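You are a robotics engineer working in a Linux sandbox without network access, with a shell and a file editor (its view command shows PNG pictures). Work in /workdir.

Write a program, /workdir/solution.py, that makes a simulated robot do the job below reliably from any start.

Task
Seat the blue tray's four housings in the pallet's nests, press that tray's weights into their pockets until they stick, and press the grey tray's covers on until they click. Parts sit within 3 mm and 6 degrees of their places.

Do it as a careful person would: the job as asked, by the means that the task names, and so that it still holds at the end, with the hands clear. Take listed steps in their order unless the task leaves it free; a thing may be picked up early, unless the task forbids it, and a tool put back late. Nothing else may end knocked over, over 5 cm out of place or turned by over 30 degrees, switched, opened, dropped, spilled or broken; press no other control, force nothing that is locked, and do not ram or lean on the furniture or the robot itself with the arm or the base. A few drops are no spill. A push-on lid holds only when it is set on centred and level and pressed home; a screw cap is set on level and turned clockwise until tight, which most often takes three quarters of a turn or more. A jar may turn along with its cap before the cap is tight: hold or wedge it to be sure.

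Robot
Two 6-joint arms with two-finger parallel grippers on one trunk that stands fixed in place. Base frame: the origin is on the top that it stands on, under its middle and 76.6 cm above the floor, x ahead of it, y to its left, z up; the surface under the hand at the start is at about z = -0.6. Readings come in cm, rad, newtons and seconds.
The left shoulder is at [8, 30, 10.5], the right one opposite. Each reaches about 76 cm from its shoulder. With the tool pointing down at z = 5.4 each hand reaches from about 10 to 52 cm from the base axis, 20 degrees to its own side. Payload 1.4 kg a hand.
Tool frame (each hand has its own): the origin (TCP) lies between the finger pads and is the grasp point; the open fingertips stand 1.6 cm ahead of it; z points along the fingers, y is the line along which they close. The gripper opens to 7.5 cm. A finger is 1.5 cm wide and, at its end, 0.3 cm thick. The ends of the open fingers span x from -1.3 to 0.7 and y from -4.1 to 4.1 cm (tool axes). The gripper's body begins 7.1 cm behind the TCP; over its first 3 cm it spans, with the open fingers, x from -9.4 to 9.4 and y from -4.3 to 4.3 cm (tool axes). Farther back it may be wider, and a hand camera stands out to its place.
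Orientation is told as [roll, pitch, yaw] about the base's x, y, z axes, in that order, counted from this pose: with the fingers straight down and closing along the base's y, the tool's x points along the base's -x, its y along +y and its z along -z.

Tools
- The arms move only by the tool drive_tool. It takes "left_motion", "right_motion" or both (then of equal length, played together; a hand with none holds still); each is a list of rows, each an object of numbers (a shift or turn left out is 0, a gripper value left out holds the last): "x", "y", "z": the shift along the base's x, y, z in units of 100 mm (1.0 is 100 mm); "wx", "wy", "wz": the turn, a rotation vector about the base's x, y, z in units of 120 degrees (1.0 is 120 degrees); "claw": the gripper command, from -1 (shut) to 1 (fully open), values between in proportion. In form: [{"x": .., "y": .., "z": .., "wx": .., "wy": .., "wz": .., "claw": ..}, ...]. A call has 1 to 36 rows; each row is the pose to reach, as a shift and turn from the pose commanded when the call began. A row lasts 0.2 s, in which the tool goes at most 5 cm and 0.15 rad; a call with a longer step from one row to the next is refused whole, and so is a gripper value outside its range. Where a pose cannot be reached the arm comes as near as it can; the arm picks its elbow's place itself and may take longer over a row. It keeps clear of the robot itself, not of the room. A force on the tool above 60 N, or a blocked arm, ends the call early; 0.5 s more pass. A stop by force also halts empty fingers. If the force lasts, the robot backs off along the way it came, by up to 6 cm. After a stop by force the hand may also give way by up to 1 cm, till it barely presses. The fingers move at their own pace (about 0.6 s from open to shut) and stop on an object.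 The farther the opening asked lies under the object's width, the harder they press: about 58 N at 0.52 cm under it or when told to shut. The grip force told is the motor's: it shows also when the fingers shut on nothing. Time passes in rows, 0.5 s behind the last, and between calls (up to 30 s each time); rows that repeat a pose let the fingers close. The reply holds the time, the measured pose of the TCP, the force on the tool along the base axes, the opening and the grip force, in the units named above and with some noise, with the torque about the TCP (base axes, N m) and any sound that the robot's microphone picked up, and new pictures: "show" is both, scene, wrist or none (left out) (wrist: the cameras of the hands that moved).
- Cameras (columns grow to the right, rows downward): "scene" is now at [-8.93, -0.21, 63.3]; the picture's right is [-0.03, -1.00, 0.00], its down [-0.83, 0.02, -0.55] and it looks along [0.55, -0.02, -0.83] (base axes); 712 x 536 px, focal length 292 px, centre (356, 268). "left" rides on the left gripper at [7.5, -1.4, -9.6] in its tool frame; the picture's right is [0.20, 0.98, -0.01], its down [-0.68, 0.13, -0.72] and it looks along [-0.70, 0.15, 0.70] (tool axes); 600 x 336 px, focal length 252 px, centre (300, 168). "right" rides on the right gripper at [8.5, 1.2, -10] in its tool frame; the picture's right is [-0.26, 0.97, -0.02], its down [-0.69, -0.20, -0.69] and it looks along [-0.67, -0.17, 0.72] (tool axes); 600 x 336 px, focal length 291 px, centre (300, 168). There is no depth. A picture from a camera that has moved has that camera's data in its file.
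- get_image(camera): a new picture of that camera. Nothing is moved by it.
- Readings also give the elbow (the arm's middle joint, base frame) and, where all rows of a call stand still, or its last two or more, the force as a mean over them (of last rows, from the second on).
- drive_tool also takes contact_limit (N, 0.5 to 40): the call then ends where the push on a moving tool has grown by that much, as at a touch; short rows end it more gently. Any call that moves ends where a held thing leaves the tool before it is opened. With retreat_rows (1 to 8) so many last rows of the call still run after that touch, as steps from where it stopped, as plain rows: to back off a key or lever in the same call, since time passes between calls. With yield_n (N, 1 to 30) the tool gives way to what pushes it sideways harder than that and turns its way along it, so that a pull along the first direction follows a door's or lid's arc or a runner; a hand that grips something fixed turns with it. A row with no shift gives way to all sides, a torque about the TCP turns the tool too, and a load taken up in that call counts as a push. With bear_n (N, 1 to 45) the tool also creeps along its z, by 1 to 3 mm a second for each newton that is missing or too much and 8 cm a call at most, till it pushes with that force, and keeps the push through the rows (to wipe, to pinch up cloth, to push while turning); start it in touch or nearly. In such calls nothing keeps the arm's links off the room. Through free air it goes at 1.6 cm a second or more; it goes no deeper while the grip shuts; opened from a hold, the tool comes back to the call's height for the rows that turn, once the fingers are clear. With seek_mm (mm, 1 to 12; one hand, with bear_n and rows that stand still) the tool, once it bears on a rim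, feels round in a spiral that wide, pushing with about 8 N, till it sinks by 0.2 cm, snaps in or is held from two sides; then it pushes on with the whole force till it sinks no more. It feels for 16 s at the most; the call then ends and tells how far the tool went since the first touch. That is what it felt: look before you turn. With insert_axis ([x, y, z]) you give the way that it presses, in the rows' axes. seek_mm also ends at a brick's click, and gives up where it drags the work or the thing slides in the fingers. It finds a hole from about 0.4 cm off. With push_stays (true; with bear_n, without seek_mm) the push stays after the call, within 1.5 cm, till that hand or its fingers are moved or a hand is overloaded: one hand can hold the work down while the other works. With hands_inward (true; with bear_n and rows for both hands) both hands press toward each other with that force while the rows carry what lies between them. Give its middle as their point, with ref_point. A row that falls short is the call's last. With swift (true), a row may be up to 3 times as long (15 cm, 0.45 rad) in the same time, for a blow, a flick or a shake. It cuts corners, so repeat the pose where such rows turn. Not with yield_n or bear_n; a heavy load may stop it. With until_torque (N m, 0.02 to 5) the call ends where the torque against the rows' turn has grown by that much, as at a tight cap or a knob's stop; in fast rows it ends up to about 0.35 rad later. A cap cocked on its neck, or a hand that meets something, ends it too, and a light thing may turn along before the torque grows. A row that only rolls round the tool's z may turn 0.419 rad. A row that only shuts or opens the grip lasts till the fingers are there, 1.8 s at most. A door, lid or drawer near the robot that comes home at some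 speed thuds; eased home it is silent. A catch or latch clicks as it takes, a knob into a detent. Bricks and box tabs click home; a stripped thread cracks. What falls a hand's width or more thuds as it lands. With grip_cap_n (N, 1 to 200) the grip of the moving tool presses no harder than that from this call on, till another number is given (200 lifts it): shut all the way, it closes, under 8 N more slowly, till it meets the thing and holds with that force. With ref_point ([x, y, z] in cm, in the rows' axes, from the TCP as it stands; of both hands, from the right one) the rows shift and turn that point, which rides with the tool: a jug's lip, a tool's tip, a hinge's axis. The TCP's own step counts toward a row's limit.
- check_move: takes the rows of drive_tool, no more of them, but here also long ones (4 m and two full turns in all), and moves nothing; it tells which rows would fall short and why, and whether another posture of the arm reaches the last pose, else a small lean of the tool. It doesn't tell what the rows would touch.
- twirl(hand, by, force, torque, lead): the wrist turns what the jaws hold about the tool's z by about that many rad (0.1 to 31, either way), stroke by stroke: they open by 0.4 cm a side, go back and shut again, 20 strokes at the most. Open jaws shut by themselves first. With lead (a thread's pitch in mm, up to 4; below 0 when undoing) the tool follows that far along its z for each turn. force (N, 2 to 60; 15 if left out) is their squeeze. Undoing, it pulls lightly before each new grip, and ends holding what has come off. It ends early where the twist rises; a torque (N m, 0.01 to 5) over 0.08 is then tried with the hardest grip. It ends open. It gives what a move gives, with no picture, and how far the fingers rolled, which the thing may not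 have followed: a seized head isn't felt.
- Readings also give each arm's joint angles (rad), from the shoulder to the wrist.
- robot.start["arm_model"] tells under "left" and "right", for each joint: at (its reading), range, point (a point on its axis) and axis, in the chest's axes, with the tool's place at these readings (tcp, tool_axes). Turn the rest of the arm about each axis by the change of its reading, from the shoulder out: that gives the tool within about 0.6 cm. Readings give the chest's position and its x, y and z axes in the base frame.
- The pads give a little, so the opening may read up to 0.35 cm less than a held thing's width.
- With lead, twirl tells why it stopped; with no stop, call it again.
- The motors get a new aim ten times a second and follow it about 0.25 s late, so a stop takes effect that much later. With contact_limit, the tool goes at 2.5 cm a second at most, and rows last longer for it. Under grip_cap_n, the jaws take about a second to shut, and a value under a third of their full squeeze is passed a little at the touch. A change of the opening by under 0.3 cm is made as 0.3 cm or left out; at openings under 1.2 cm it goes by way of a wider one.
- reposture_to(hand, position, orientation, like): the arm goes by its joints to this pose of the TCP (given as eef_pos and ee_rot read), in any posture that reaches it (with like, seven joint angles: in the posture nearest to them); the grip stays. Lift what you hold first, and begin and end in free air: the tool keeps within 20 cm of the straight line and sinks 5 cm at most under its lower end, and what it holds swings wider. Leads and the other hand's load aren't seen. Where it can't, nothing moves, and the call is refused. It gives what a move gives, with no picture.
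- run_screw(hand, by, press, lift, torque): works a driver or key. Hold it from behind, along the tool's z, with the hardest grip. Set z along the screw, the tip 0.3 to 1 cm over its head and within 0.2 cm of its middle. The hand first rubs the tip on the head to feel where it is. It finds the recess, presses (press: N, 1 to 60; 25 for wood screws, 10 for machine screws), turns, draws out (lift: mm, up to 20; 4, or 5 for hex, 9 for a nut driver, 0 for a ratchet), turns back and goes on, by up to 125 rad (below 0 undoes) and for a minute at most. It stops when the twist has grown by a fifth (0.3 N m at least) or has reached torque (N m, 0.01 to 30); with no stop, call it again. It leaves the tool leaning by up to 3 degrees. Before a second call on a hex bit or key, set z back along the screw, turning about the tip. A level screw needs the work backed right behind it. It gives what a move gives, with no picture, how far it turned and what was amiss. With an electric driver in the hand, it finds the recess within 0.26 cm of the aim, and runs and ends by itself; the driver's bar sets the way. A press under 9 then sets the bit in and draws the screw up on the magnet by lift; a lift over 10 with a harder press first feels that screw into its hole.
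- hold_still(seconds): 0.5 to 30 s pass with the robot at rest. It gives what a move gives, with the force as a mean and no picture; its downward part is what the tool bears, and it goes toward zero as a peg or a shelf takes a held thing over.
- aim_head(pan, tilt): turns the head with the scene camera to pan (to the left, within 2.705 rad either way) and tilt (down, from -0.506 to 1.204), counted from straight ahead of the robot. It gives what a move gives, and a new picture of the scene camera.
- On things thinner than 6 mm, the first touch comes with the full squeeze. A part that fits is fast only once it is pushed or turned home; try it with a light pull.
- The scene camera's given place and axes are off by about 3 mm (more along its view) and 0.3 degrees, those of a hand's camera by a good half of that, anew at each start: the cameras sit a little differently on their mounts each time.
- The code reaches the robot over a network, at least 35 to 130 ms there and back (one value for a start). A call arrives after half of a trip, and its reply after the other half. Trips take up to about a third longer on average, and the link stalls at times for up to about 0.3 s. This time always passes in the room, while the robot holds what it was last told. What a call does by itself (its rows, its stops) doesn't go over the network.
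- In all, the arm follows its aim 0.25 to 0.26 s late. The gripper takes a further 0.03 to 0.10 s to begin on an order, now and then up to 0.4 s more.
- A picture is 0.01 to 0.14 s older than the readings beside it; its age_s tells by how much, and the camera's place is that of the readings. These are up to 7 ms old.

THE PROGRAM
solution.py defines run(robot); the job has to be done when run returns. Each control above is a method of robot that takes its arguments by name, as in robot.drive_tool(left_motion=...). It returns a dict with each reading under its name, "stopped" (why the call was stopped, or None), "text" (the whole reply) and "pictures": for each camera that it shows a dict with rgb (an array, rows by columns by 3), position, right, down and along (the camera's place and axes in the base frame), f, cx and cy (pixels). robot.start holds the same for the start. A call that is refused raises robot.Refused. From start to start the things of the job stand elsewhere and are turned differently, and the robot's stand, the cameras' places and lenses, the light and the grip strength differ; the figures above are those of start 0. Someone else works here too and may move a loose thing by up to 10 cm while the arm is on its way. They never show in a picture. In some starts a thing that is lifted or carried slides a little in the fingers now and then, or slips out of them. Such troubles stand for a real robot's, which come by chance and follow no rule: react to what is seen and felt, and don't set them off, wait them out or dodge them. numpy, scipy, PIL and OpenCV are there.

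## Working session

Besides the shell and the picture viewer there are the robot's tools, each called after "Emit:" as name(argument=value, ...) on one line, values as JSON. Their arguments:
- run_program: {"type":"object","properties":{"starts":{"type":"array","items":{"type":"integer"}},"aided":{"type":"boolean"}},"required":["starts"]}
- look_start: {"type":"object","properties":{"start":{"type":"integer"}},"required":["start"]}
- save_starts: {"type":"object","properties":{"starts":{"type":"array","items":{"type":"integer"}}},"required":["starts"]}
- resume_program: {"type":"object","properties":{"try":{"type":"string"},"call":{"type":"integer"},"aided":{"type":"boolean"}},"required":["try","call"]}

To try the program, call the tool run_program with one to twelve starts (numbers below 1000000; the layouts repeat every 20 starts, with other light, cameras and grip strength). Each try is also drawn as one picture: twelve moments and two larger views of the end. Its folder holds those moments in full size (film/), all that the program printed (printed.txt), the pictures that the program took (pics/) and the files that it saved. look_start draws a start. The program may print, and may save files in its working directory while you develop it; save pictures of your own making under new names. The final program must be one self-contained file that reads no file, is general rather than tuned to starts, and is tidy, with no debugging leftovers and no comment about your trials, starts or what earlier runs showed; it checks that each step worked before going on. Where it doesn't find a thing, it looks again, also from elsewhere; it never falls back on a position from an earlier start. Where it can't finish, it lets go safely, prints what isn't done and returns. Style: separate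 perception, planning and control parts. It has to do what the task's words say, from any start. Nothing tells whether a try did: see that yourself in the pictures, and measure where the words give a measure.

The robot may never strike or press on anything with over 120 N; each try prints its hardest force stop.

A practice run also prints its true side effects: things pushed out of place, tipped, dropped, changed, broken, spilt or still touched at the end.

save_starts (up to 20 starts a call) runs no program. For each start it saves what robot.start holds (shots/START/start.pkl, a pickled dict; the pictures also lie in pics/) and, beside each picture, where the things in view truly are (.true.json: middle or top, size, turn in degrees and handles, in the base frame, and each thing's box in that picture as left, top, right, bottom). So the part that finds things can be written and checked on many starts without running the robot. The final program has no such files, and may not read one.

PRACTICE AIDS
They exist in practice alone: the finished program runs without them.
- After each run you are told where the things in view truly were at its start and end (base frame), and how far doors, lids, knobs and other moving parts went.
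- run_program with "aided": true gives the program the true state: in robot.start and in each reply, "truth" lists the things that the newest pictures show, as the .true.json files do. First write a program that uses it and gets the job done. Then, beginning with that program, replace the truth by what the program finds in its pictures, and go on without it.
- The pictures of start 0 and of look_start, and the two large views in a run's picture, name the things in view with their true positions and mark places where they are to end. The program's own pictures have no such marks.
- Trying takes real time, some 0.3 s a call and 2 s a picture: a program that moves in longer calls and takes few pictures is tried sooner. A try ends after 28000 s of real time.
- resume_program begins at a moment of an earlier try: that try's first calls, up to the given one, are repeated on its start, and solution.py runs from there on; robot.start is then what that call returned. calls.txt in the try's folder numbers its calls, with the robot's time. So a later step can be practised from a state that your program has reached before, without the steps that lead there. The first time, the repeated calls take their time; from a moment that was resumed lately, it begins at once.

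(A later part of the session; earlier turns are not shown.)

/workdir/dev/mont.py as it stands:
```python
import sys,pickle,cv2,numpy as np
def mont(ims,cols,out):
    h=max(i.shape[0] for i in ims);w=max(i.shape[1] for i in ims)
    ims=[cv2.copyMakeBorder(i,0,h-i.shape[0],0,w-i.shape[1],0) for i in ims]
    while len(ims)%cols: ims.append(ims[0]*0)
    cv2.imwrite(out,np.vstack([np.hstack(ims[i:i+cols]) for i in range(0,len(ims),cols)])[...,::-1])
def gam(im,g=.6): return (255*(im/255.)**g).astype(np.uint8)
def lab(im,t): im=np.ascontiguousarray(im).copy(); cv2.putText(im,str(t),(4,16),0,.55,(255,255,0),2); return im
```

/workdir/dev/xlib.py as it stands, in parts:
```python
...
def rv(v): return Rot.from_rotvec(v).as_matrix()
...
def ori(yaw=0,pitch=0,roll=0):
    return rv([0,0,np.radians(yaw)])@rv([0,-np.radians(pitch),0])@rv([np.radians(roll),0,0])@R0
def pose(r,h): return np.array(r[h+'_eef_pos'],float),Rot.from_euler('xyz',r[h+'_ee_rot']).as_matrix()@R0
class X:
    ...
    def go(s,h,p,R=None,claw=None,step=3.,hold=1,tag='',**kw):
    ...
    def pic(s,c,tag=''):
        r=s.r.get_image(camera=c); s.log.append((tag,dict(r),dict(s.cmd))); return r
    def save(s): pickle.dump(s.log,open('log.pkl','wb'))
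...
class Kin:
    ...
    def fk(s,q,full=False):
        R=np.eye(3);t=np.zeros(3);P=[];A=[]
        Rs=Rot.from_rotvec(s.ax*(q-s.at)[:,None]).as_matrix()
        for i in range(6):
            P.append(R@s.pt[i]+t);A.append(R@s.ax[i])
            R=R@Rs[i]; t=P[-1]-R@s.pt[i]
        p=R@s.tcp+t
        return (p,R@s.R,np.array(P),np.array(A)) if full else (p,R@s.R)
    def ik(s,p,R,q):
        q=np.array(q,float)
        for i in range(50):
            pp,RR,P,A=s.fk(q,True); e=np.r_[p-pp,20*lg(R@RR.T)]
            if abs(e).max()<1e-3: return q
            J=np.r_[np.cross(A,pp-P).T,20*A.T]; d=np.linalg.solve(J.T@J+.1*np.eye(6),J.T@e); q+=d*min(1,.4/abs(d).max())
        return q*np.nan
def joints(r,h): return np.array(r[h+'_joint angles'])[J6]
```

View /workdir/v/a.png

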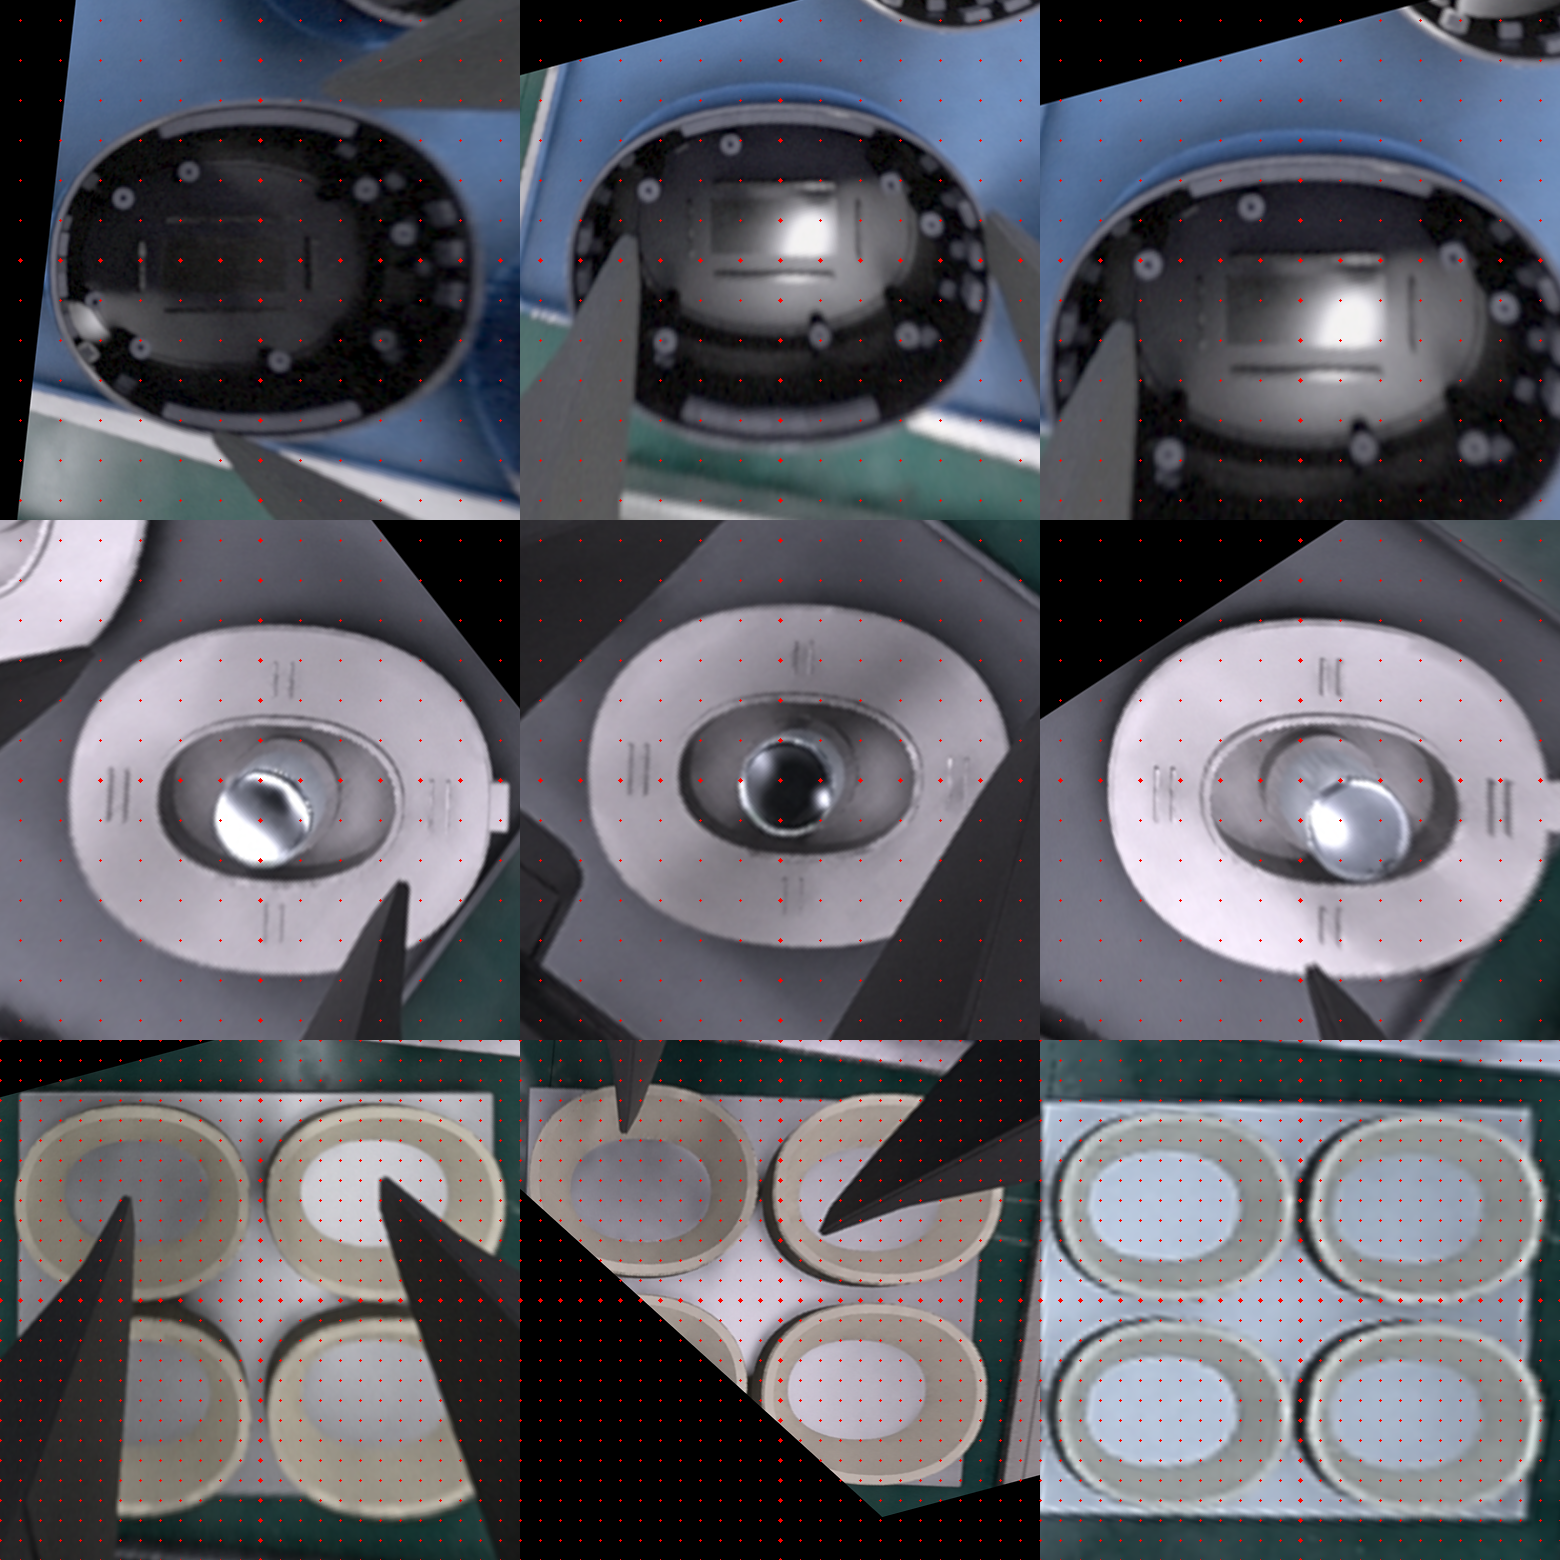

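View /workdir/v/b.png

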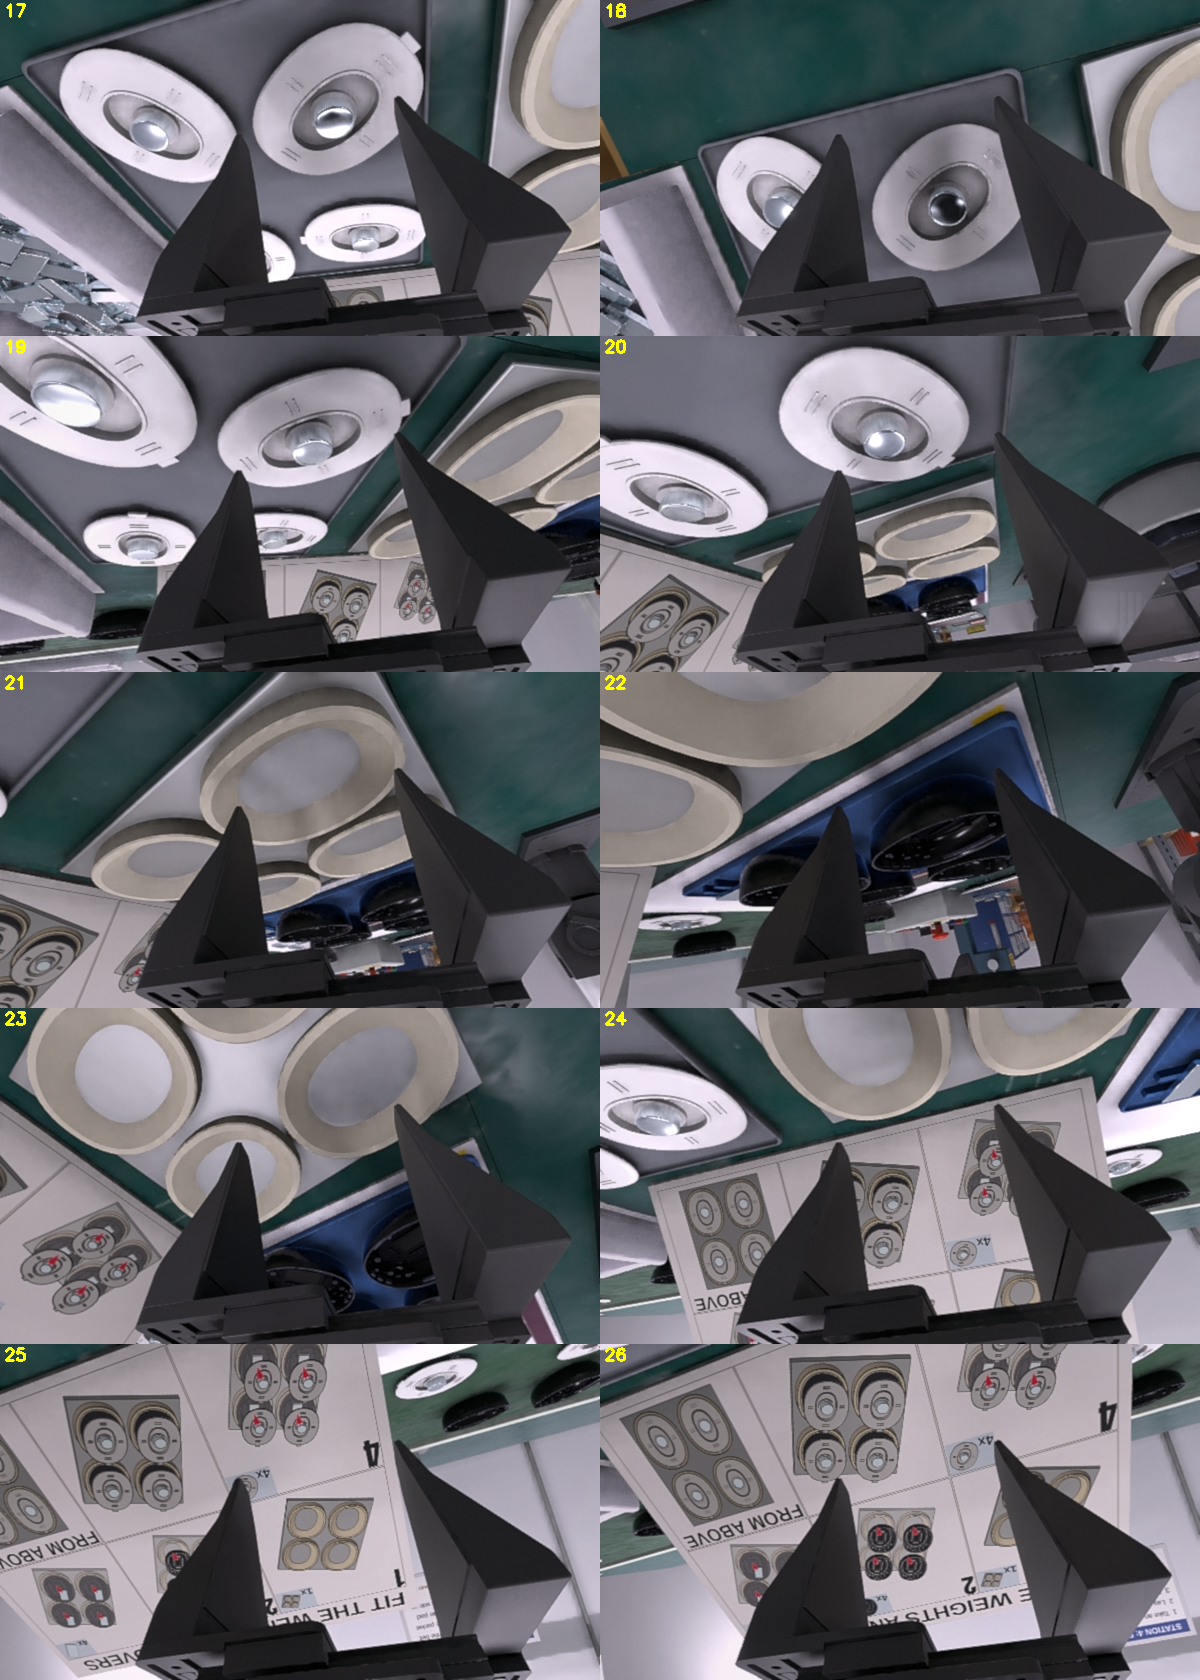

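```bash
cd /workdir; python3 -c "
import sys; sys.path.insert(0,'dev')
from geo import *
L=pickle.load(open('runs/005_start0/log.pkl','rb'))
def w(i):
    P=L[i][1]['pictures']; return P['left' if 'left' in P else 'right']['rgb']
mont([lab(gam(w(i),.7)[:,80:540],i) for i in (5,7,11,14,16,17,18,21,22,24,31,34,37,41,44)],3,'v/a.png')
mont([cv2.resize(L[1][1]['pictures']['scene']['rgb'][100:400,150:550],None,fx=2,fy=2,interpolation=cv2.INTER_CUBIC)],1,'v/b.png')
"
```

```text
(no output)
```

View /workdir/v/a.png

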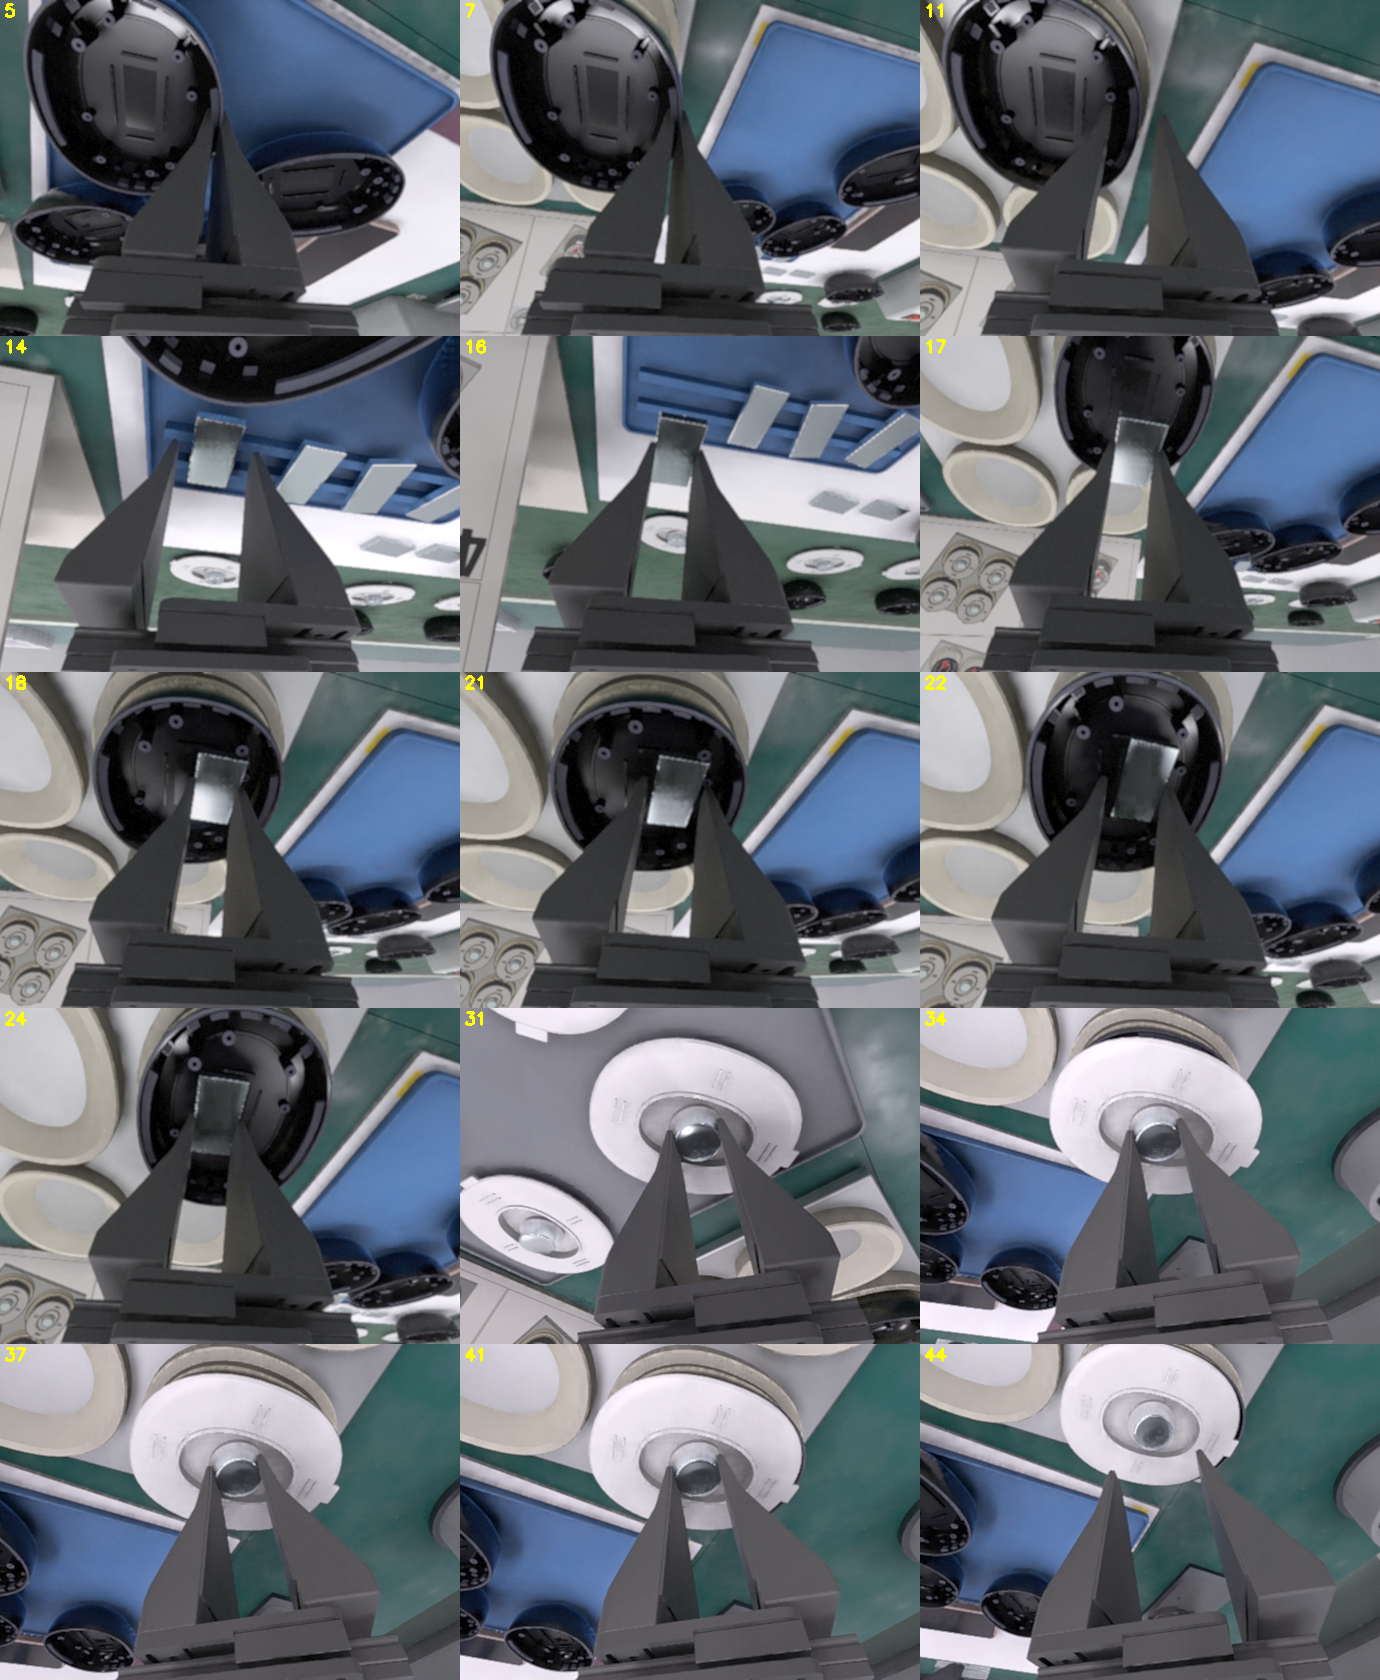

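View /workdir/v/b.png

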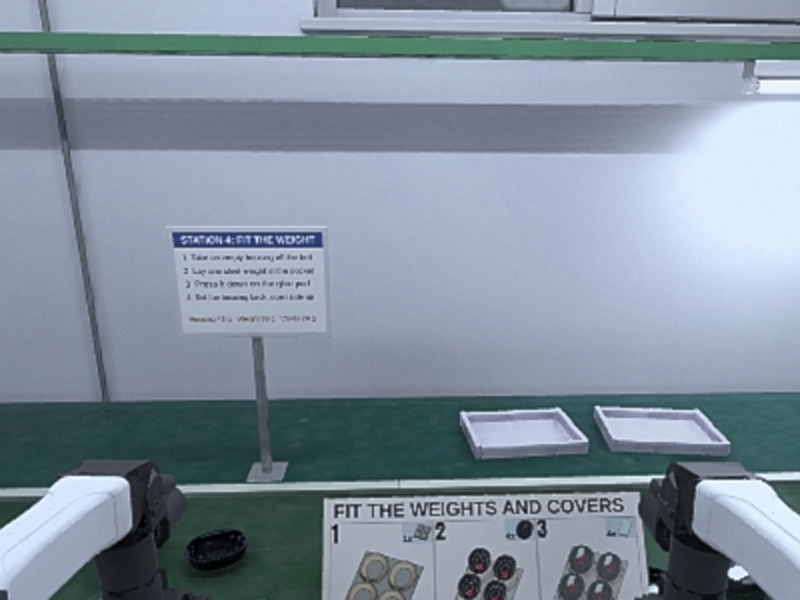

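```bash
cd /workdir; cat > dev/e3.py <<'E'
def run(robot):
    x=X(robot); h='left'; K=Kin(robot.start,h); rng=np.random.default_rng(0)
    import io,contextlib
    try:
        for P,R in (([28,6,9],ori(0,5)),([37,-4,9],ori(-40,20))):
            x.go(h,P,R)
            q0=K.ik(*x.cmd[h],joints(x.last,h))
            for k,hold in [(0,1),(0,10),(30,1),(30,1),(33,1),(36,1),(39,1),(36,1),(30,1),(24,1),(18,1),(12,1),(6,1),(0,1),(-30,0),(-30,1),(-30,10),(0,0),(0,1),(0,1)]:
                qc=q0+k*.001*np.array([1,1,-1,1,1,1])
                with contextlib.redirect_stdout(io.StringIO()): r=x.go(h,*K.fk(qc),hold=hold)
                q=K.ik(*pose(r,h),q0); print(k,hold,r['time'],'pos',((q-q0)*1000).round(1),'lag',((qc-q)*1000).round(1),r[h+'_contact_force'])
    finally: x.save()
E
cat dev/xlib.py dev/e3.py > solution.py
```

```text
(no output)
```

Emit:
run_program(starts=[0,7], aided=true)

```text
start 0: the program ran to its end; ended at 54 s after 42 calls; force stops 0; side effects: none; picture: runs/006_start0/film.png
truly, at the start (base frame, cm): nest pallet middle [29.8, -0.7, 0.6], turned -83.0 degrees; speaker housing middle [25.1, 19.2, 2.0], turned 17.0 degrees; speaker housing middle [25.7, 31.1, 2.0], turned -54.0 degrees; speaker housing middle [37.4, 18.8, 2.0], turned 135.0 degrees; speaker housing middle [37.9, 29.2, 2.0], turned 157.0 degrees; ballast weight middle [46.8, 18.8, 1.2], turned -177.0 degrees; housing cover middle [38.5, -20.2, 0.6], turned -95.0 degrees; ballast weight middle [47.0, 24.0, 1.2], turned -179.0 degrees; housing cover middle [40.2, -31.2, 0.6], turned 178.0 degrees; ballast weight middle [46.9, 28.5, 1.2], turned -164.0 degrees; housing cover middle [25.3, -20.7, 0.6], turned 127.0 degrees; ballast weight middle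 [46.4, 33.5, 1.2], turned 172.0 degrees; housing cover middle [24.2, -31.8, 0.6], turned 38.0 degrees; housing tray middle [33.9, 25.5, 0.4], turned 93.0 degrees; work board middle [38.4, 36.1, -0.4], turned -87.0 degrees; cover tray middle [31.9, -26.0, -0.2], turned -88.0 degrees
truly, at the end (base frame, cm): nest pallet middle [29.8, -0.7, 0.6], turned -83.0 degrees; speaker housing middle [25.1, 19.2, 2.0], turned 17.0 degrees; speaker housing middle [25.7, 31.1, 2.0], turned -54.0 degrees; speaker housing middle [37.4, 18.8, 2.0], turned 135.0 degrees; speaker housing middle [37.9, 29.2, 2.0], turned 157.0 degrees; ballast weight middle [46.8, 18.8, 1.2], turned -177.0 degrees; housing cover middle [38.5, -20.2, 0.6], turned -95.0 degrees; ballast weight middle [47.0, 24.0, 1.2], turned -179.0 degrees; housing cover middle [40.2, -31.2, 0.6], turned 178.0 degrees; ballast weight middle [46.9, 28.5, 1.2], turned -164.0 degrees; housing cover middle [25.3, -20.7, 0.6], turned 127.0 degrees; ballast weight middle [46.4, 33.5, 1.2], turned 172.0 degrees; housing cover middle [24.2, -31.8, 0.6], turned 38.0 degrees; cover tray middle [31.9, -26.0, -0.2], turned -88.0 degrees; leaflet middle [56.1, -9.3, 12.6], turned -87.0 degrees; steel weight middle [35.4, -45.0, 0.9], turned -3.0 degrees
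lag [  0.6   7.5 -10.2  16.4  12.2  15.3] [-2.0, 2.1, -1.9]
0 1 26.4 pos [ -1.2  -7.1   9.8 -12.8 -11.2 -13.7] lag [ 1.2  7.1 -9.8 12.8 11.2 13.7] [-2.1, 3.7, -1.5]
0 1 27.5 pos [ -1.2  -7.1   9.8 -12.8 -11.2 -13.7] lag [ 1.2  7.1 -9.8 12.8 11.2 13.7] [-2.2, 2.6, -0.8]
22  left t 29.6 cmd [37. -4.  9.] err [-0.01  0.25  0.14] [ 0.319 -0.037  0.793] F [-4.0, 4.3, -1.1] open 7.49 0.0 None
0 1 30.6 pos [-1.3 -4.1  0.3  8.   8.5  5.7] lag [ 1.3  4.1 -0.3 -8.  -8.5 -5.7] [-3.8, 4.1, -0.8]
0 10 33.5 pos [-1.3 -4.1  0.3  8.   8.5  5.7] lag [ 1.3  4.1 -0.3 -8.  -8.5 -5.7] [-3.9, 3.9, -0.6]
30 1 34.6 pos [ 28.   28.8 -31.7  24.8  17.5  19.2] lag [ 2.   1.2  1.7  5.2 12.5 10.8] [-4.6, 5.3, -1.0]
30 1 35.7 pos [ 28.2  30.4 -34.1  27.9  19.2  19.5] lag [ 1.8 -0.4  4.1  2.1 10.8 10.5] [-3.7, 4.8, -1.7]
33 1 36.7 pos [ 31.3  29.7 -33.9  26.6  20.5  22.3] lag [ 1.7  3.3  0.9  6.4 12.5 10.7] [0.9, -0.6, 1.0]
36 1 37.8 pos [ 34.9  34.7 -41.   33.8  27.   23.2] lag [ 1.1  1.3  5.   2.2  9.  12.8] [-3.1, 5.0, -1.9]
39 1 38.9 pos [ 36.6  32.3 -37.2  32.4  27.5  24.8] lag [ 2.4  6.7 -1.8  6.6 11.5 14.2] [-0.9, 2.2, -1.2]
36 1 39.9 pos [ 35.7  32.2 -37.3  32.7  27.3  23.9] lag [ 0.3  3.8  1.3  3.3  8.7 12.1] [-0.2, 2.2, -0.4]
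30 1 41.0 pos [ 30.2  30.7 -23.6  30.4  26.6  23.9] lag [-0.2 -0.7 -6.4 -0.4  3.4  6.1] [1.1, -1.0, -0.1]
24 1 42.0 pos [ 27.5  32.  -28.4  33.8  26.   22.3] lag [-3.5 -8.   4.4 -9.8 -2.   1.7] [-0.6, 0.6, -2.0]
18 1 43.0 pos [ 18.1  24.5 -20.1  25.7  24.   21.6] lag [-0.1 -6.5  2.1 -7.7 -6.  -3.6] [3.4, -5.6, 1.0]
12 1 44.1 pos [ 11.9  24.9 -22.4  26.1  14.7  20.3] lag [  0.1 -12.9  10.4 -14.1  -2.7  -8.3] [0.2, 0.7, -0.6]
6 1 45.2 pos [  5.9  15.1 -11.2  17.4  13.2  18. ] lag [  0.1  -9.1   5.2 -11.4  -7.2 -12. ] [1.3, -2.3, 0.8]
0 1 46.2 pos [ 0.5  8.1 -2.9  8.1  7.9  7.9] lag [-0.5 -8.1  2.9 -8.1 -7.9 -7.9] [3.4, -3.9, 0.7]
-30 0 47.2 pos [-29.6 -21.8  26.  -18.8 -23.2 -18.9] lag [ -0.4  -8.2   4.  -11.2  -6.8 -11.1] [3.8, -4.1, 1.7]
-30 1 48.3 pos [-30.  -25.2  33.7 -27.1 -23.2 -20.3] lag [-0.  -4.8 -3.7 -2.9 -6.8 -9.7] [4.3, -4.2, 0.5]
-30 10 51.2 pos [-30.  -25.2  33.7 -27.1 -23.2 -20.3] lag [-0.  -4.8 -3.7 -2.9 -6.8 -9.7] [3.8, -5.2, 1.5]
0 0 52.0 pos [ -1.6  -5.9   7.  -13.8 -14.6 -16.9] lag [ 1.6  5.9 -7.  13.8 14.6 16.9] [-3.9, 3.8, -0.4]
0 1 53.0 pos [ -1.5  -5.    6.   -6.3 -11.7 -14.6] lag [ 1.5  5.  -6.   6.3 11.7 14.6] [-3.4, 4.4, -1.4]
0 1 54.1 pos [ -1.5  -5.    6.   -6.3 -11.7 -14.6] lag [ 1.5  5.  -6.   6.3 11.7 14.6] [-3.8, 3.6, -1.5]

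start 7: the program ran to its end; ended at 49 s after 42 calls; force stops 0; side effects: none; picture: runs/006_start7/film.png
truly, at the start (base frame, cm): nest pallet middle [34.1, 5.3, 0.9], turned -93.0 degrees; speaker housing middle [31.5, 24.8, 2.2], turned 1.0 degrees; speaker housing middle [29.9, 37.8, 2.2], turned -5.0 degrees; speaker housing middle [43.6, 24.2, 2.2], turned -51.0 degrees; speaker housing middle [44.3, 36.8, 2.2], turned -171.0 degrees; ballast weight middle [53.3, 21.2, 1.4], turned -7.0 degrees; housing cover middle [39.0, -14.8, 0.9], turned 43.0 degrees; ballast weight middle [53.2, 26.0, 1.4], turned 163.0 degrees; housing cover middle [37.6, -26.5, 0.9], turned 164.0 degrees; ballast weight middle [53.9, 31.2, 1.4], turned -167.0 degrees; housing cover middle [23.9, -10.9, 1.0], turned 110.0 degrees; ballast weight middle [54.6, 36.7, 1.4], turned 8.0 degrees; housing cover middle [24.0, -25.0, 0.9], turned 161.0 degrees; housing tray middle [40.6, 30.1, 0.6], turned 85.0 degrees; steel weight middle [31.7, -39.9, 1.2], turned -11.0 degrees; work board middle [46.6, 39.9, -0.2], turned -95.0 degrees
truly, at the end (base frame, cm): nest pallet middle [34.1, 5.3, 0.9], turned -93.0 degrees; speaker housing middle [31.5, 24.8, 2.2], turned 1.0 degrees; speaker housing middle [29.9, 37.8, 2.2], turned -5.0 degrees; speaker housing middle [43.6, 24.2, 2.2], turned -51.0 degrees; speaker housing middle [44.3, 36.8, 2.2], turned -171.0 degrees; ballast weight middle [53.3, 21.2, 1.4], turned -7.0 degrees; housing cover middle [39.0, -14.8, 0.9], turned 43.0 degrees; ballast weight middle [53.2, 26.0, 1.4], turned 163.0 degrees; housing cover middle [37.6, -26.5, 0.9], turned 164.0 degrees; ballast weight middle [53.9, 31.2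, 1.4], turned -167.0 degrees; housing cover middle [23.9, -10.9, 1.0], turned 110.0 degrees; ballast weight middle [54.6, 36.7, 1.4], turned 8.0 degrees; housing cover middle [24.0, -25.0, 0.9], turned 161.0 degrees; steel weight middle [31.7, -39.9, 1.2], turned -11.0 degrees; cover tray middle [31.4, -20.3, 0.0], turned -95.0 degrees; steel weight middle [39.0, -44.5, 1.6], turned -130.0 degrees
1.8] [-2.2, 2.4, -1.4]
0 1 23.9 pos [ -1.4  -8.3   8.3 -11.4  -9.5  -9. ] lag [ 1.4  8.3 -8.3 11.4  9.5  9. ] [-1.8, 3.2, -0.8]
0 1 24.8 pos [ -1.4  -8.2   8.6 -11.8  -9.5  -9. ] lag [ 1.4  8.2 -8.6 11.8  9.5  9. ] [-2.5, 2.2, -1.3]
22  left t 26.8 cmd [37. -4.  9.] err [-0.12  0.32  0.32] [0.466 0.141 1.021] F [-3.5, 3.7, -2.1] open 7.5 0.0 None
0 1 27.7 pos [-1.5 -4.4 -7.  19.6  7.6 10.4] lag [  1.5   4.4   7.  -19.6  -7.6 -10.4] [-2.8, 2.9, -0.7]
0 10 30.5 pos [-1.5 -4.4 -7.  19.6  7.6 10.4] lag [  1.5   4.4   7.  -19.6  -7.6 -10.4] [-2.3, 1.8, -0.5]
30 1 31.4 pos [ 29.   31.7 -42.   30.9  22.1  20. ] lag [ 1.  -1.7 12.  -0.9  7.9 10. ] [-1.6, 2.2, -1.2]
30 1 32.4 pos [ 28.6  31.9 -42.7  33.2  21.7  19.8] lag [ 1.4 -1.9 12.7 -3.2  8.3 10.2] [-1.0, 2.1, -0.5]
33 1 33.3 pos [ 29.6  32.1 -42.5  33.   22.   20.7] lag [ 3.4  0.9  9.5 -0.  11.  12.3] [-0.1, 0.8, 0.2]
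36 1 34.3 pos [ 31.5  33.6 -41.3  32.4  22.3  22.6] lag [ 4.5  2.4  5.3  3.6 13.7 13.4] [-1.9, 2.3, -1.4]
39 1 35.2 pos [ 37.3  39.8 -49.7  38.6  27.9  26.4] lag [ 1.7 -0.8 10.7  0.4 11.1 12.6] [-2.6, 3.3, -0.8]
36 1 36.2 pos [ 37.1  40.4 -52.2  42.4  27.6  26.3] lag [-1.1 -4.4 16.2 -6.4  8.4  9.7] [-3.0, 4.6, -1.4]
30 1 37.1 pos [ 30.8  39.3 -39.2  42.5  26.3  25.7] lag [ -0.8  -9.3   9.2 -12.5   3.7   4.3] [2.8, -3.9, 1.5]
24 1 38.1 pos [ 24.4  27.8 -21.2  30.9  26.   25.1] lag [-0.4 -3.8 -2.8 -6.9 -2.  -1.1] [3.4, -5.0, 1.1]
18 1 39.0 pos [ 21.6  28.4 -25.6  33.7  26.2  25.2] lag [ -3.6 -10.4   7.6 -15.7  -8.2  -7.2] [0.8, -2.5, 0.3]
12 1 40.0 pos [ 14.1  22.  -20.   29.2  19.2  19.7] lag [ -2.1 -10.    8.  -17.2  -7.2  -7.7] [3.7, -4.1, 0.4]
6 1 41.0 pos [  9.   18.8 -14.2  21.8  13.8  16.5] lag [ -3.  -12.8   8.2 -15.8  -7.8 -10.5] [1.4, -2.4, -0.7]
0 1 41.9 pos [ 4.5  6.5 -0.1  7.5 12.1 14.4] lag [ -4.5  -6.5   0.1  -7.5 -12.1 -14.4] [2.2, -2.3, 0.8]
-30 0 42.7 pos [-28.1 -13.6  13.   -8.2 -15.9 -13.5] lag [ -1.9 -16.4  17.  -21.8 -14.1 -16.5] [2.4, -2.1, 0.3]
-30 1 43.6 pos [-27.1 -19.3  21.9 -18.9 -19.9 -21.3] lag [ -2.9 -10.7   8.1 -11.1 -10.1  -8.7] [4.2, -4.7, 1.1]
-30 10 46.4 pos [-27.1 -19.3  21.9 -18.9 -19.9 -21.3] lag [ -2.9 -10.7   8.1 -11.1 -10.1  -8.7] [4.6, -4.0, 1.8]
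0 0 47.1 pos [ -2.6  -1.2  -5.8  -8.5 -12.2 -11.4] lag [ 2.6  1.2  5.8  8.5 12.2 11.4] [-4.1, 4.3, -1.8]
0 1 48.1 pos [ -1.6   1.7  -8.   -5.1 -11.3 -10.3] lag [ 1.6 -1.7  8.   5.1 11.3 10.3] [-3.6, 4.2, -2.2]
0 1 49.0 pos [ -1.6   1.7  -8.   -5.1 -11.3 -10.3] lag [ 1.6 -1.7  8.   5.1 11.3 10.3] [-3.0, 3.4, -1.5]
```

```bash
cd /workdir; ls runs; head -21 runs/*_start7/printed.txt
```

```text
002_start0
003_start3
005_start0
006_start0
006_start7
1  left t 2.6 cmd [28.  6.  9.] err [-0.18  0.1   0.11] [-0.111  0.818 -0.525] F [-2.4, 2.4, -0.8] open 7.5 0.0 None
0 1 3.5 pos [-3.   0.9 -3.8 11.4 -8.9 -6.5] lag [  3.   -0.9   3.8 -11.4   8.9   6.5] [-2.2, 2.1, 0.3]
0 10 6.3 pos [-3.   0.9 -3.8 11.4 -8.9 -6.5] lag [  3.   -0.9   3.8 -11.4   8.9   6.5] [-2.1, 3.3, -1.0]
30 1 7.2 pos [ 27.6  25.7 -25.8  22.   17.3  20. ] lag [ 2.4  4.3 -4.2  8.  12.7 10. ] [-2.0, 3.2, -1.6]
30 1 8.2 pos [ 28.1  26.2 -26.5  23.6  18.7  20.6] lag [ 1.9  3.8 -3.5  6.4 11.3  9.4] [-2.5, 2.7, -0.8]
33 1 9.1 pos [ 29.   26.5 -26.4  23.5  18.8  23.5] lag [ 4.   6.5 -6.6  9.5 14.2  9.5] [-0.3, 0.5, 0.6]
36 1 10.1 pos [ 34.9  30.  -29.4  26.4  28.9  29.8] lag [ 1.1  6.  -6.6  9.6  7.1  6.2] [-1.9, 2.3, -0.9]
39 1 11.0 pos [ 34.9  30.  -29.4  26.4  28.9  29.8] lag [ 4.1  9.  -9.6 12.6 10.1  9.2] [-2.9, 3.2, -0.8]
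36 1 12.0 pos [ 34.9  30.  -29.4  26.4  28.9  29.8] lag [ 1.1  6.  -6.6  9.6  7.1  6.2] [-2.7, 3.1, -1.3]
30 1 12.9 pos [ 28.2  28.8 -26.1  25.5  27.4  28.2] lag [ 1.8  1.2 -3.9  4.5  2.6  1.8] [1.9, -2.9, 0.1]
24 1 13.9 pos [ 25.8  29.7 -30.5  27.5  26.   27.6] lag [-1.8 -5.7  6.5 -3.5 -2.  -3.6] [0.8, -0.2, -0.4]
18 1 14.8 pos [ 19.9  23.2 -20.6  25.4  24.6  26.8] lag [-1.9 -5.2  2.6 -7.4 -6.6 -8.8] [1.4, -3.3, 0.3]
12 1 15.8 pos [ 18.   15.9 -15.7  22.9  22.5  26.5] lag [ -6.   -3.9   3.7 -10.9 -10.5 -14.5] [1.9, -3.0, 0.6]
6 1 16.8 pos [  7.9  11.5 -14.6  21.2  13.7  18. ] lag [ -1.9  -5.5   8.6 -15.2  -7.7 -12. ] [2.9, -2.8, 1.4]
0 1 17.7 pos [ 1.9  6.8 -5.9  9.   8.3 10.5] lag [ -1.9  -6.8   5.9  -9.   -8.3 -10.5] [3.1, -3.2, 0.3]
-30 0 18.4 pos [-31.9 -24.6  26.5 -17.5 -21.6 -16.6] lag [  1.9  -5.4   3.5 -12.5  -8.4 -13.4] [2.6, -2.4, 1.3]
-30 1 19.4 pos [-31.5 -25.4  27.5 -23.4 -24.9 -20.5] lag [ 1.5 -4.6  2.5 -6.6 -5.1 -9.5] [2.8, -2.1, 1.4]
-30 10 22.2 pos [-31.5 -25.4  27.5 -23.4 -24.9 -20.5] lag [ 1.5 -4.6  2.5 -6.6 -5.1 -9.5] [3.4, -1.3, 1.2]
0 0 22.9 pos [ -2.1  -6.    5.4 -13.  -11.9 -11.8] lag [ 2.1  6.  -5.4 13.  11.9 11.8] [-2.2, 2.4, -1.4]
0 1 23.9 pos [ -1.4  -8.3   8.3 -11.4  -9.5  -9. ] lag [ 1.4  8.3 -8.3 11.4  9.5  9. ] [-1.8, 3.2, -0.8]
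0 1 24.8 pos [ -1.4  -8.2   8.6 -11.8  -9.5  -9. ] lag [ 1.4  8.2 -8.6 11.8  9.5  9. ] [-2.5, 2.2, -1.3]
```

```bash
cd /workdir; cat >> dev/xlib.py <<'E'
import io,contextlib
Z=np.array([0,0,1.])
def rz(d): return rv([0,0,np.radians(d)])
def near(r,name,p):
    T=[t for t in r.get('truth',[]) if t['name']==name]
    t=min(T,key=lambda t:np.linalg.norm(np.array(t['centre'][:2])-p[:2])) if T else None
    if t: print('      ',t['name'],t['centre'],t['yaw'],'tilt',t['tilt'],t['foot_top_z'],{k:v for k,v in t.items() if k not in('name','centre','size','yaw','tilt','foot_top_z')} or '')
    return t
def say(r):
    l=[l for l in r['text'].split('\n') if not l.startswith(('left_','right_','chest','head','time','left joints allow','right joints allow'))]
    if l: print('    >>',l,{k:v for k,v in r.items() if 'sound' in k or 'hear' in k})
def settle(x,h,p,tol=.04,n=10,mask=(1,1,1)):
    E=[]
    for i in range(n):
        e=(p-pose(x.last,h)[0])*mask; E.append(round(np.linalg.norm(e),2))
        if np.linalg.norm(e)<tol: break
        with contextlib.redirect_stdout(io.StringIO()): x.go(h,x.cmd[h][0]+e*(1 if i==0 else .8),step=1)
    print('   settle',[float(e) for e in E])
E
cat > dev/e4.py <<'E'
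def run(robot):
    x=X(robot)
    try:
        h='left'
        W=np.array([46.8,18.8,1.0]); N=np.array([23.0,3.78,.6])
        x.go(h,W+7*Z,ori(3,10),claw=3.8)
        settle(x,h,W+[-.05,-.2,1.8])
        r=x.go(h,x.cmd[h][0],claw=0,hold=4,show='wrist'); near(r,'ballast weight',W);say(r)
        r=x.go(h,W+7*Z)
        r=x.go(h,N+8*Z,ori(7.5,10))
        settle(x,h,N+4.7*Z); w=near(x.pic(h),'ballast weight',N)
        c=N+(N-w['centre'])*[1,1,0]
        settle(x,h,c+4.4*Z); w=near(x.pic(h),'ballast weight',N)
        for i in range(12):
            e=(c-pose(x.last,h)[0])*[1,1,0]
            r=x.go(h,x.cmd[h][0]+.6*e-.2*Z,hold=2,show='wrist'); near(r,'ballast weight',N);near(r,'speaker housing',N);say(r)
            if r[h+'_contact_force'][2]>7 or r['stopped']: break
        r=x.go(h,x.cmd[h][0],claw=3,hold=3,show='wrist'); near(r,'ballast weight',N);say(r)
        r=x.go(h,c+6*Z,ori(7),show='wrist'); near(r,'ballast weight',N)
        r=x.go(h,c+6*Z,claw=0,hold=3)
        settle(x,h,c+4.5*Z)
        for i in range(9):
            e=(c-pose(x.last,h)[0])*[1,1,0]
            r=x.go(h,x.cmd[h][0]+.6*e-.4*Z,hold=2,show='wrist'); near(r,'ballast weight',N);near(r,'speaker housing',N);say(r)
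            if r[h+'_contact_force'][2]>40 or r['stopped']: break
        r=robot.hold_still(seconds=3); say(r)
        r=x.go(h,c+7*Z,show='wrist'); near(r,'ballast weight',N);near(r,'speaker housing',N)
        x.go(h,[30,30,12],ori(0))
        h='right'
        C=np.array([25.1,-20.35,1.5])
        x.go(h,C+5*Z,ori(70),claw=4.5)
        settle(x,h,C+.85*Z)
        r=x.go(h,x.cmd[h][0],claw=0,hold=4,show='wrist'); near(r,'housing cover',C);say(r)
        r=x.go(h,C+7*Z)
        r=x.go(h,[26,-12,9],ori(70+30))
        r=x.go(h,N+9*Z,ori(70+60))
        settle(x,h,N+7*Z); w=near(x.pic(h),'housing cover',N)
        c=N+(N-w['centre']+rz(187)@[.22,0,0])*[1,1,0]
        settle(x,h,c+6.6*Z); w=near(x.pic(h),'housing cover',N)
        for i in range(12):
            e=(c-pose(x.last,h)[0])*[1,1,0]
            r=x.go(h,x.cmd[h][0]+.6*e-(.25 if i<4 else .5)*Z,hold=2,show='wrist'); near(r,'housing cover',N);near(r,'speaker housing',N);say(r)
            if r[h+'_contact_force'][2]>42 or r['stopped']: break
        r=x.go(h,c+5.8*Z)
        r=x.go(h,c+5.8*Z,claw=4,hold=3)
        r=x.go(h,c+10*Z,show='both'); near(r,'housing cover',N);near(r,'speaker housing',N)
    finally: x.save()
E
cat dev/xlib.py dev/e4.py > solution.py
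```

```text
(no output)
```

Emit:
resume_program(try="005_start0", call=12, aided=true)

```text
start 0: the program ran to its end; ended at 154 s after 106 calls; force stops 0; side effects: none; picture: runs/007_start0/film.png
truly, at the start (base frame, cm): nest pallet middle [29.8, -0.7, 0.6], turned -83.0 degrees; speaker housing middle [25.1, 19.2, 2.0], turned 17.0 degrees; speaker housing middle [25.7, 31.1, 2.0], turned -54.0 degrees; speaker housing middle [37.4, 18.8, 2.0], turned 135.0 degrees; speaker housing middle [37.9, 29.2, 2.0], turned 157.0 degrees; ballast weight middle [46.8, 18.8, 1.2], turned -177.0 degrees; housing cover middle [38.5, -20.2, 0.6], turned -95.0 degrees; ballast weight middle [47.0, 24.0, 1.2], turned -179.0 degrees; housing cover middle [40.2, -31.2, 0.6], turned 178.0 degrees; ballast weight middle [46.9, 28.5, 1.2], turned -164.0 degrees; housing cover middle [25.3, -20.7, 0.6], turned 127.0 degrees; ballast weight middle [46.4, 33.5, 1.2], turned 172.0 degrees; housing cover middle [24.2, -31.8, 0.6], turned 38.0 degrees; housing tray middle [33.9, 25.5, 0.4], turned 93.0 degrees; work board middle [38.4, 36.1, -0.4], turned -87.0 degrees; cover tray middle [31.9, -26.0, -0.2], turned -88.0 degrees
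truly, at the end (base frame, cm): nest pallet middle [29.8, -0.7, 0.6], turned -83.0 degrees; speaker housing middle [23.1, 3.7, 2.4], turned 6.0 degrees; speaker housing middle [25.7, 31.1, 2.0], turned -54.0 degrees; speaker housing middle [37.4, 18.9, 2.0], turned 135.0 degrees; speaker housing middle [37.9, 29.2, 2.0], turned 157.0 degrees; ballast weight middle [23.1, 3.7, 2.4], turned -171.0 degrees; housing cover middle [38.5, -20.2, 0.6], turned -95.0 degrees; ballast weight middle [47.0, 24.0, 1.2], turned -179.0 degrees; ballast weight middle [46.9, 28.5, 1.2], turned -164.0 degrees; housing cover middle [23.0, 3.5, 4.9], turned -172.0 degrees; ballast weight middle [46.4, 33.5, 1.2], turned 172.0 degrees; housing tray middle [33.9, 25.5, 0.4], turned 93.0 degrees; work board middle [38.4, 36.1, -0.4], turned -87.0 degrees; mobile phone middle [35.6, 42.4, 0.2], turned -86.0 degrees; steel weight middle [54.8, 37.2, 0.0], turned -96.0 degrees; steel weight middle [54.5, 43.1, 0.0], turned -94.0 degrees
None
       housing cover [22.9, 3.5, 4.9] -172.0 tilt 2 [3.9, 5.9] 
       speaker housing [23.0, 3.7, 2.4] 6.0 tilt 2 [0.5, 4.4] 
96  right t 142.7 cmd [22.479  4.552  6.122] err [-0.019 -0.402  0.518] [-0.724 -0.386  0.289] F [-0.7, -0.2, 9.4] open 2.16 58.3 None
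       housing cover [22.9, 3.5, 4.9] -172.0 tilt 2 [3.9, 5.9] 
       speaker housing [23.0, 3.7, 2.4] 6.0 tilt 1 [0.5, 4.3] 
97  right t 143.9 cmd [22.432  4.662  5.622] err [-0.002 -0.522  0.928] [-1.02  -1.012  0.407] F [-1.8, 3.5, 19.0] open 2.16 58.0 None
       housing cover [22.9, 3.5, 4.9] -172.0 tilt 2 [3.8, 6.0] 
       speaker housing [23.0, 3.7, 2.4] 6.0 tilt 1 [0.5, 4.2] 
98  right t 145.2 cmd [22.403  4.778  5.122] err [ 0.037 -0.748  1.228] [-1.261 -1.438  0.295] F [-2.4, 3.6, 24.0] open 2.16 57.6 None
       housing cover [22.9, 3.5, 4.8] -172.0 tilt 3 [3.7, 6.0] 
       speaker housing [23.0, 3.7, 2.4] 6.0 tilt 1 [0.5, 4.2] 
99  right t 146.5 cmd [22.368  4.96   4.622] err [ 0.062 -0.97   1.488] [-1.779 -1.801  0.296] F [-4.0, 2.2, 27.2] open 2.16 57.9 None
       housing cover [23.0, 3.5, 4.8] -172.0 tilt 4 [3.5, 6.1] 
       speaker housing [23.0, 3.7, 2.3] 6.0 tilt 0 [0.5, 4.2] 
100  right t 147.8 cmd [22.339  5.165  4.122] err [ 0.061 -1.185  1.688] [-2.393 -1.873  0.402] F [-4.2, 1.9, 28.8] open 2.16 58.2 None
       housing cover [23.0, 3.5, 4.8] -172.0 tilt 4 [3.5, 6.1] 
       speaker housing [23.0, 3.7, 2.3] 6.0 tilt 0 [0.5, 4.2] 
101  right t 149.0 cmd [22.328  5.377  3.622] err [ 0.072 -1.407  2.078] [-2.56  -1.942  0.515] F [-3.5, 2.9, 36.4] open 2.16 58.1 None
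       housing cover [23.0, 3.5, 4.8] -172.0 tilt 4 [3.4, 6.1] 
       speaker housing [23.0, 3.7, 2.3] 6.0 tilt 0 [0.5, 4.2] 
102  right t 150.3 cmd [22.317  5.595  3.122] err [ 0.063 -1.595  2.458] [-2.872 -2.282  0.516] F [-4.8, 2.1, 42.7] open 2.16 58.1 None
       housing cover [23.0, 3.5, 4.8] -172.0 tilt 4 [3.4, 6.2] 
       speaker housing [23.0, 3.7, 2.3] 6.0 tilt 0 [0.5, 4.2] 
103  right t 151.5 cmd [22.382  4.333  6.4  ] err [ 0.168 -0.163  0.26 ] [-0.785 -1.559  0.186] F [-1.7, 1.2, 7.0] open 2.16 58.2 None
104  right t 153.2 cmd [22.382  4.333  6.4  ] err [ 0.048 -0.173  0.12 ] [-0.444 -0.897  0.007] F [0.2, 3.9, 5.2] open 3.95 0.0 None
105  right t 154.4 cmd [22.382  4.333 10.6  ] err [ 0.038  0.217 -0.18 ] [ 0.281 -0.513  0.005] F [-0.4, -1.6, -1.9] open 3.98 0.2 None
       housing cover [23.0, 3.5, 4.9] -172.0 tilt 3 [3.8, 6.0] 
       speaker housing [23.1, 3.7, 2.4] 6.0 tilt 0 [0.6, 4.2]
```

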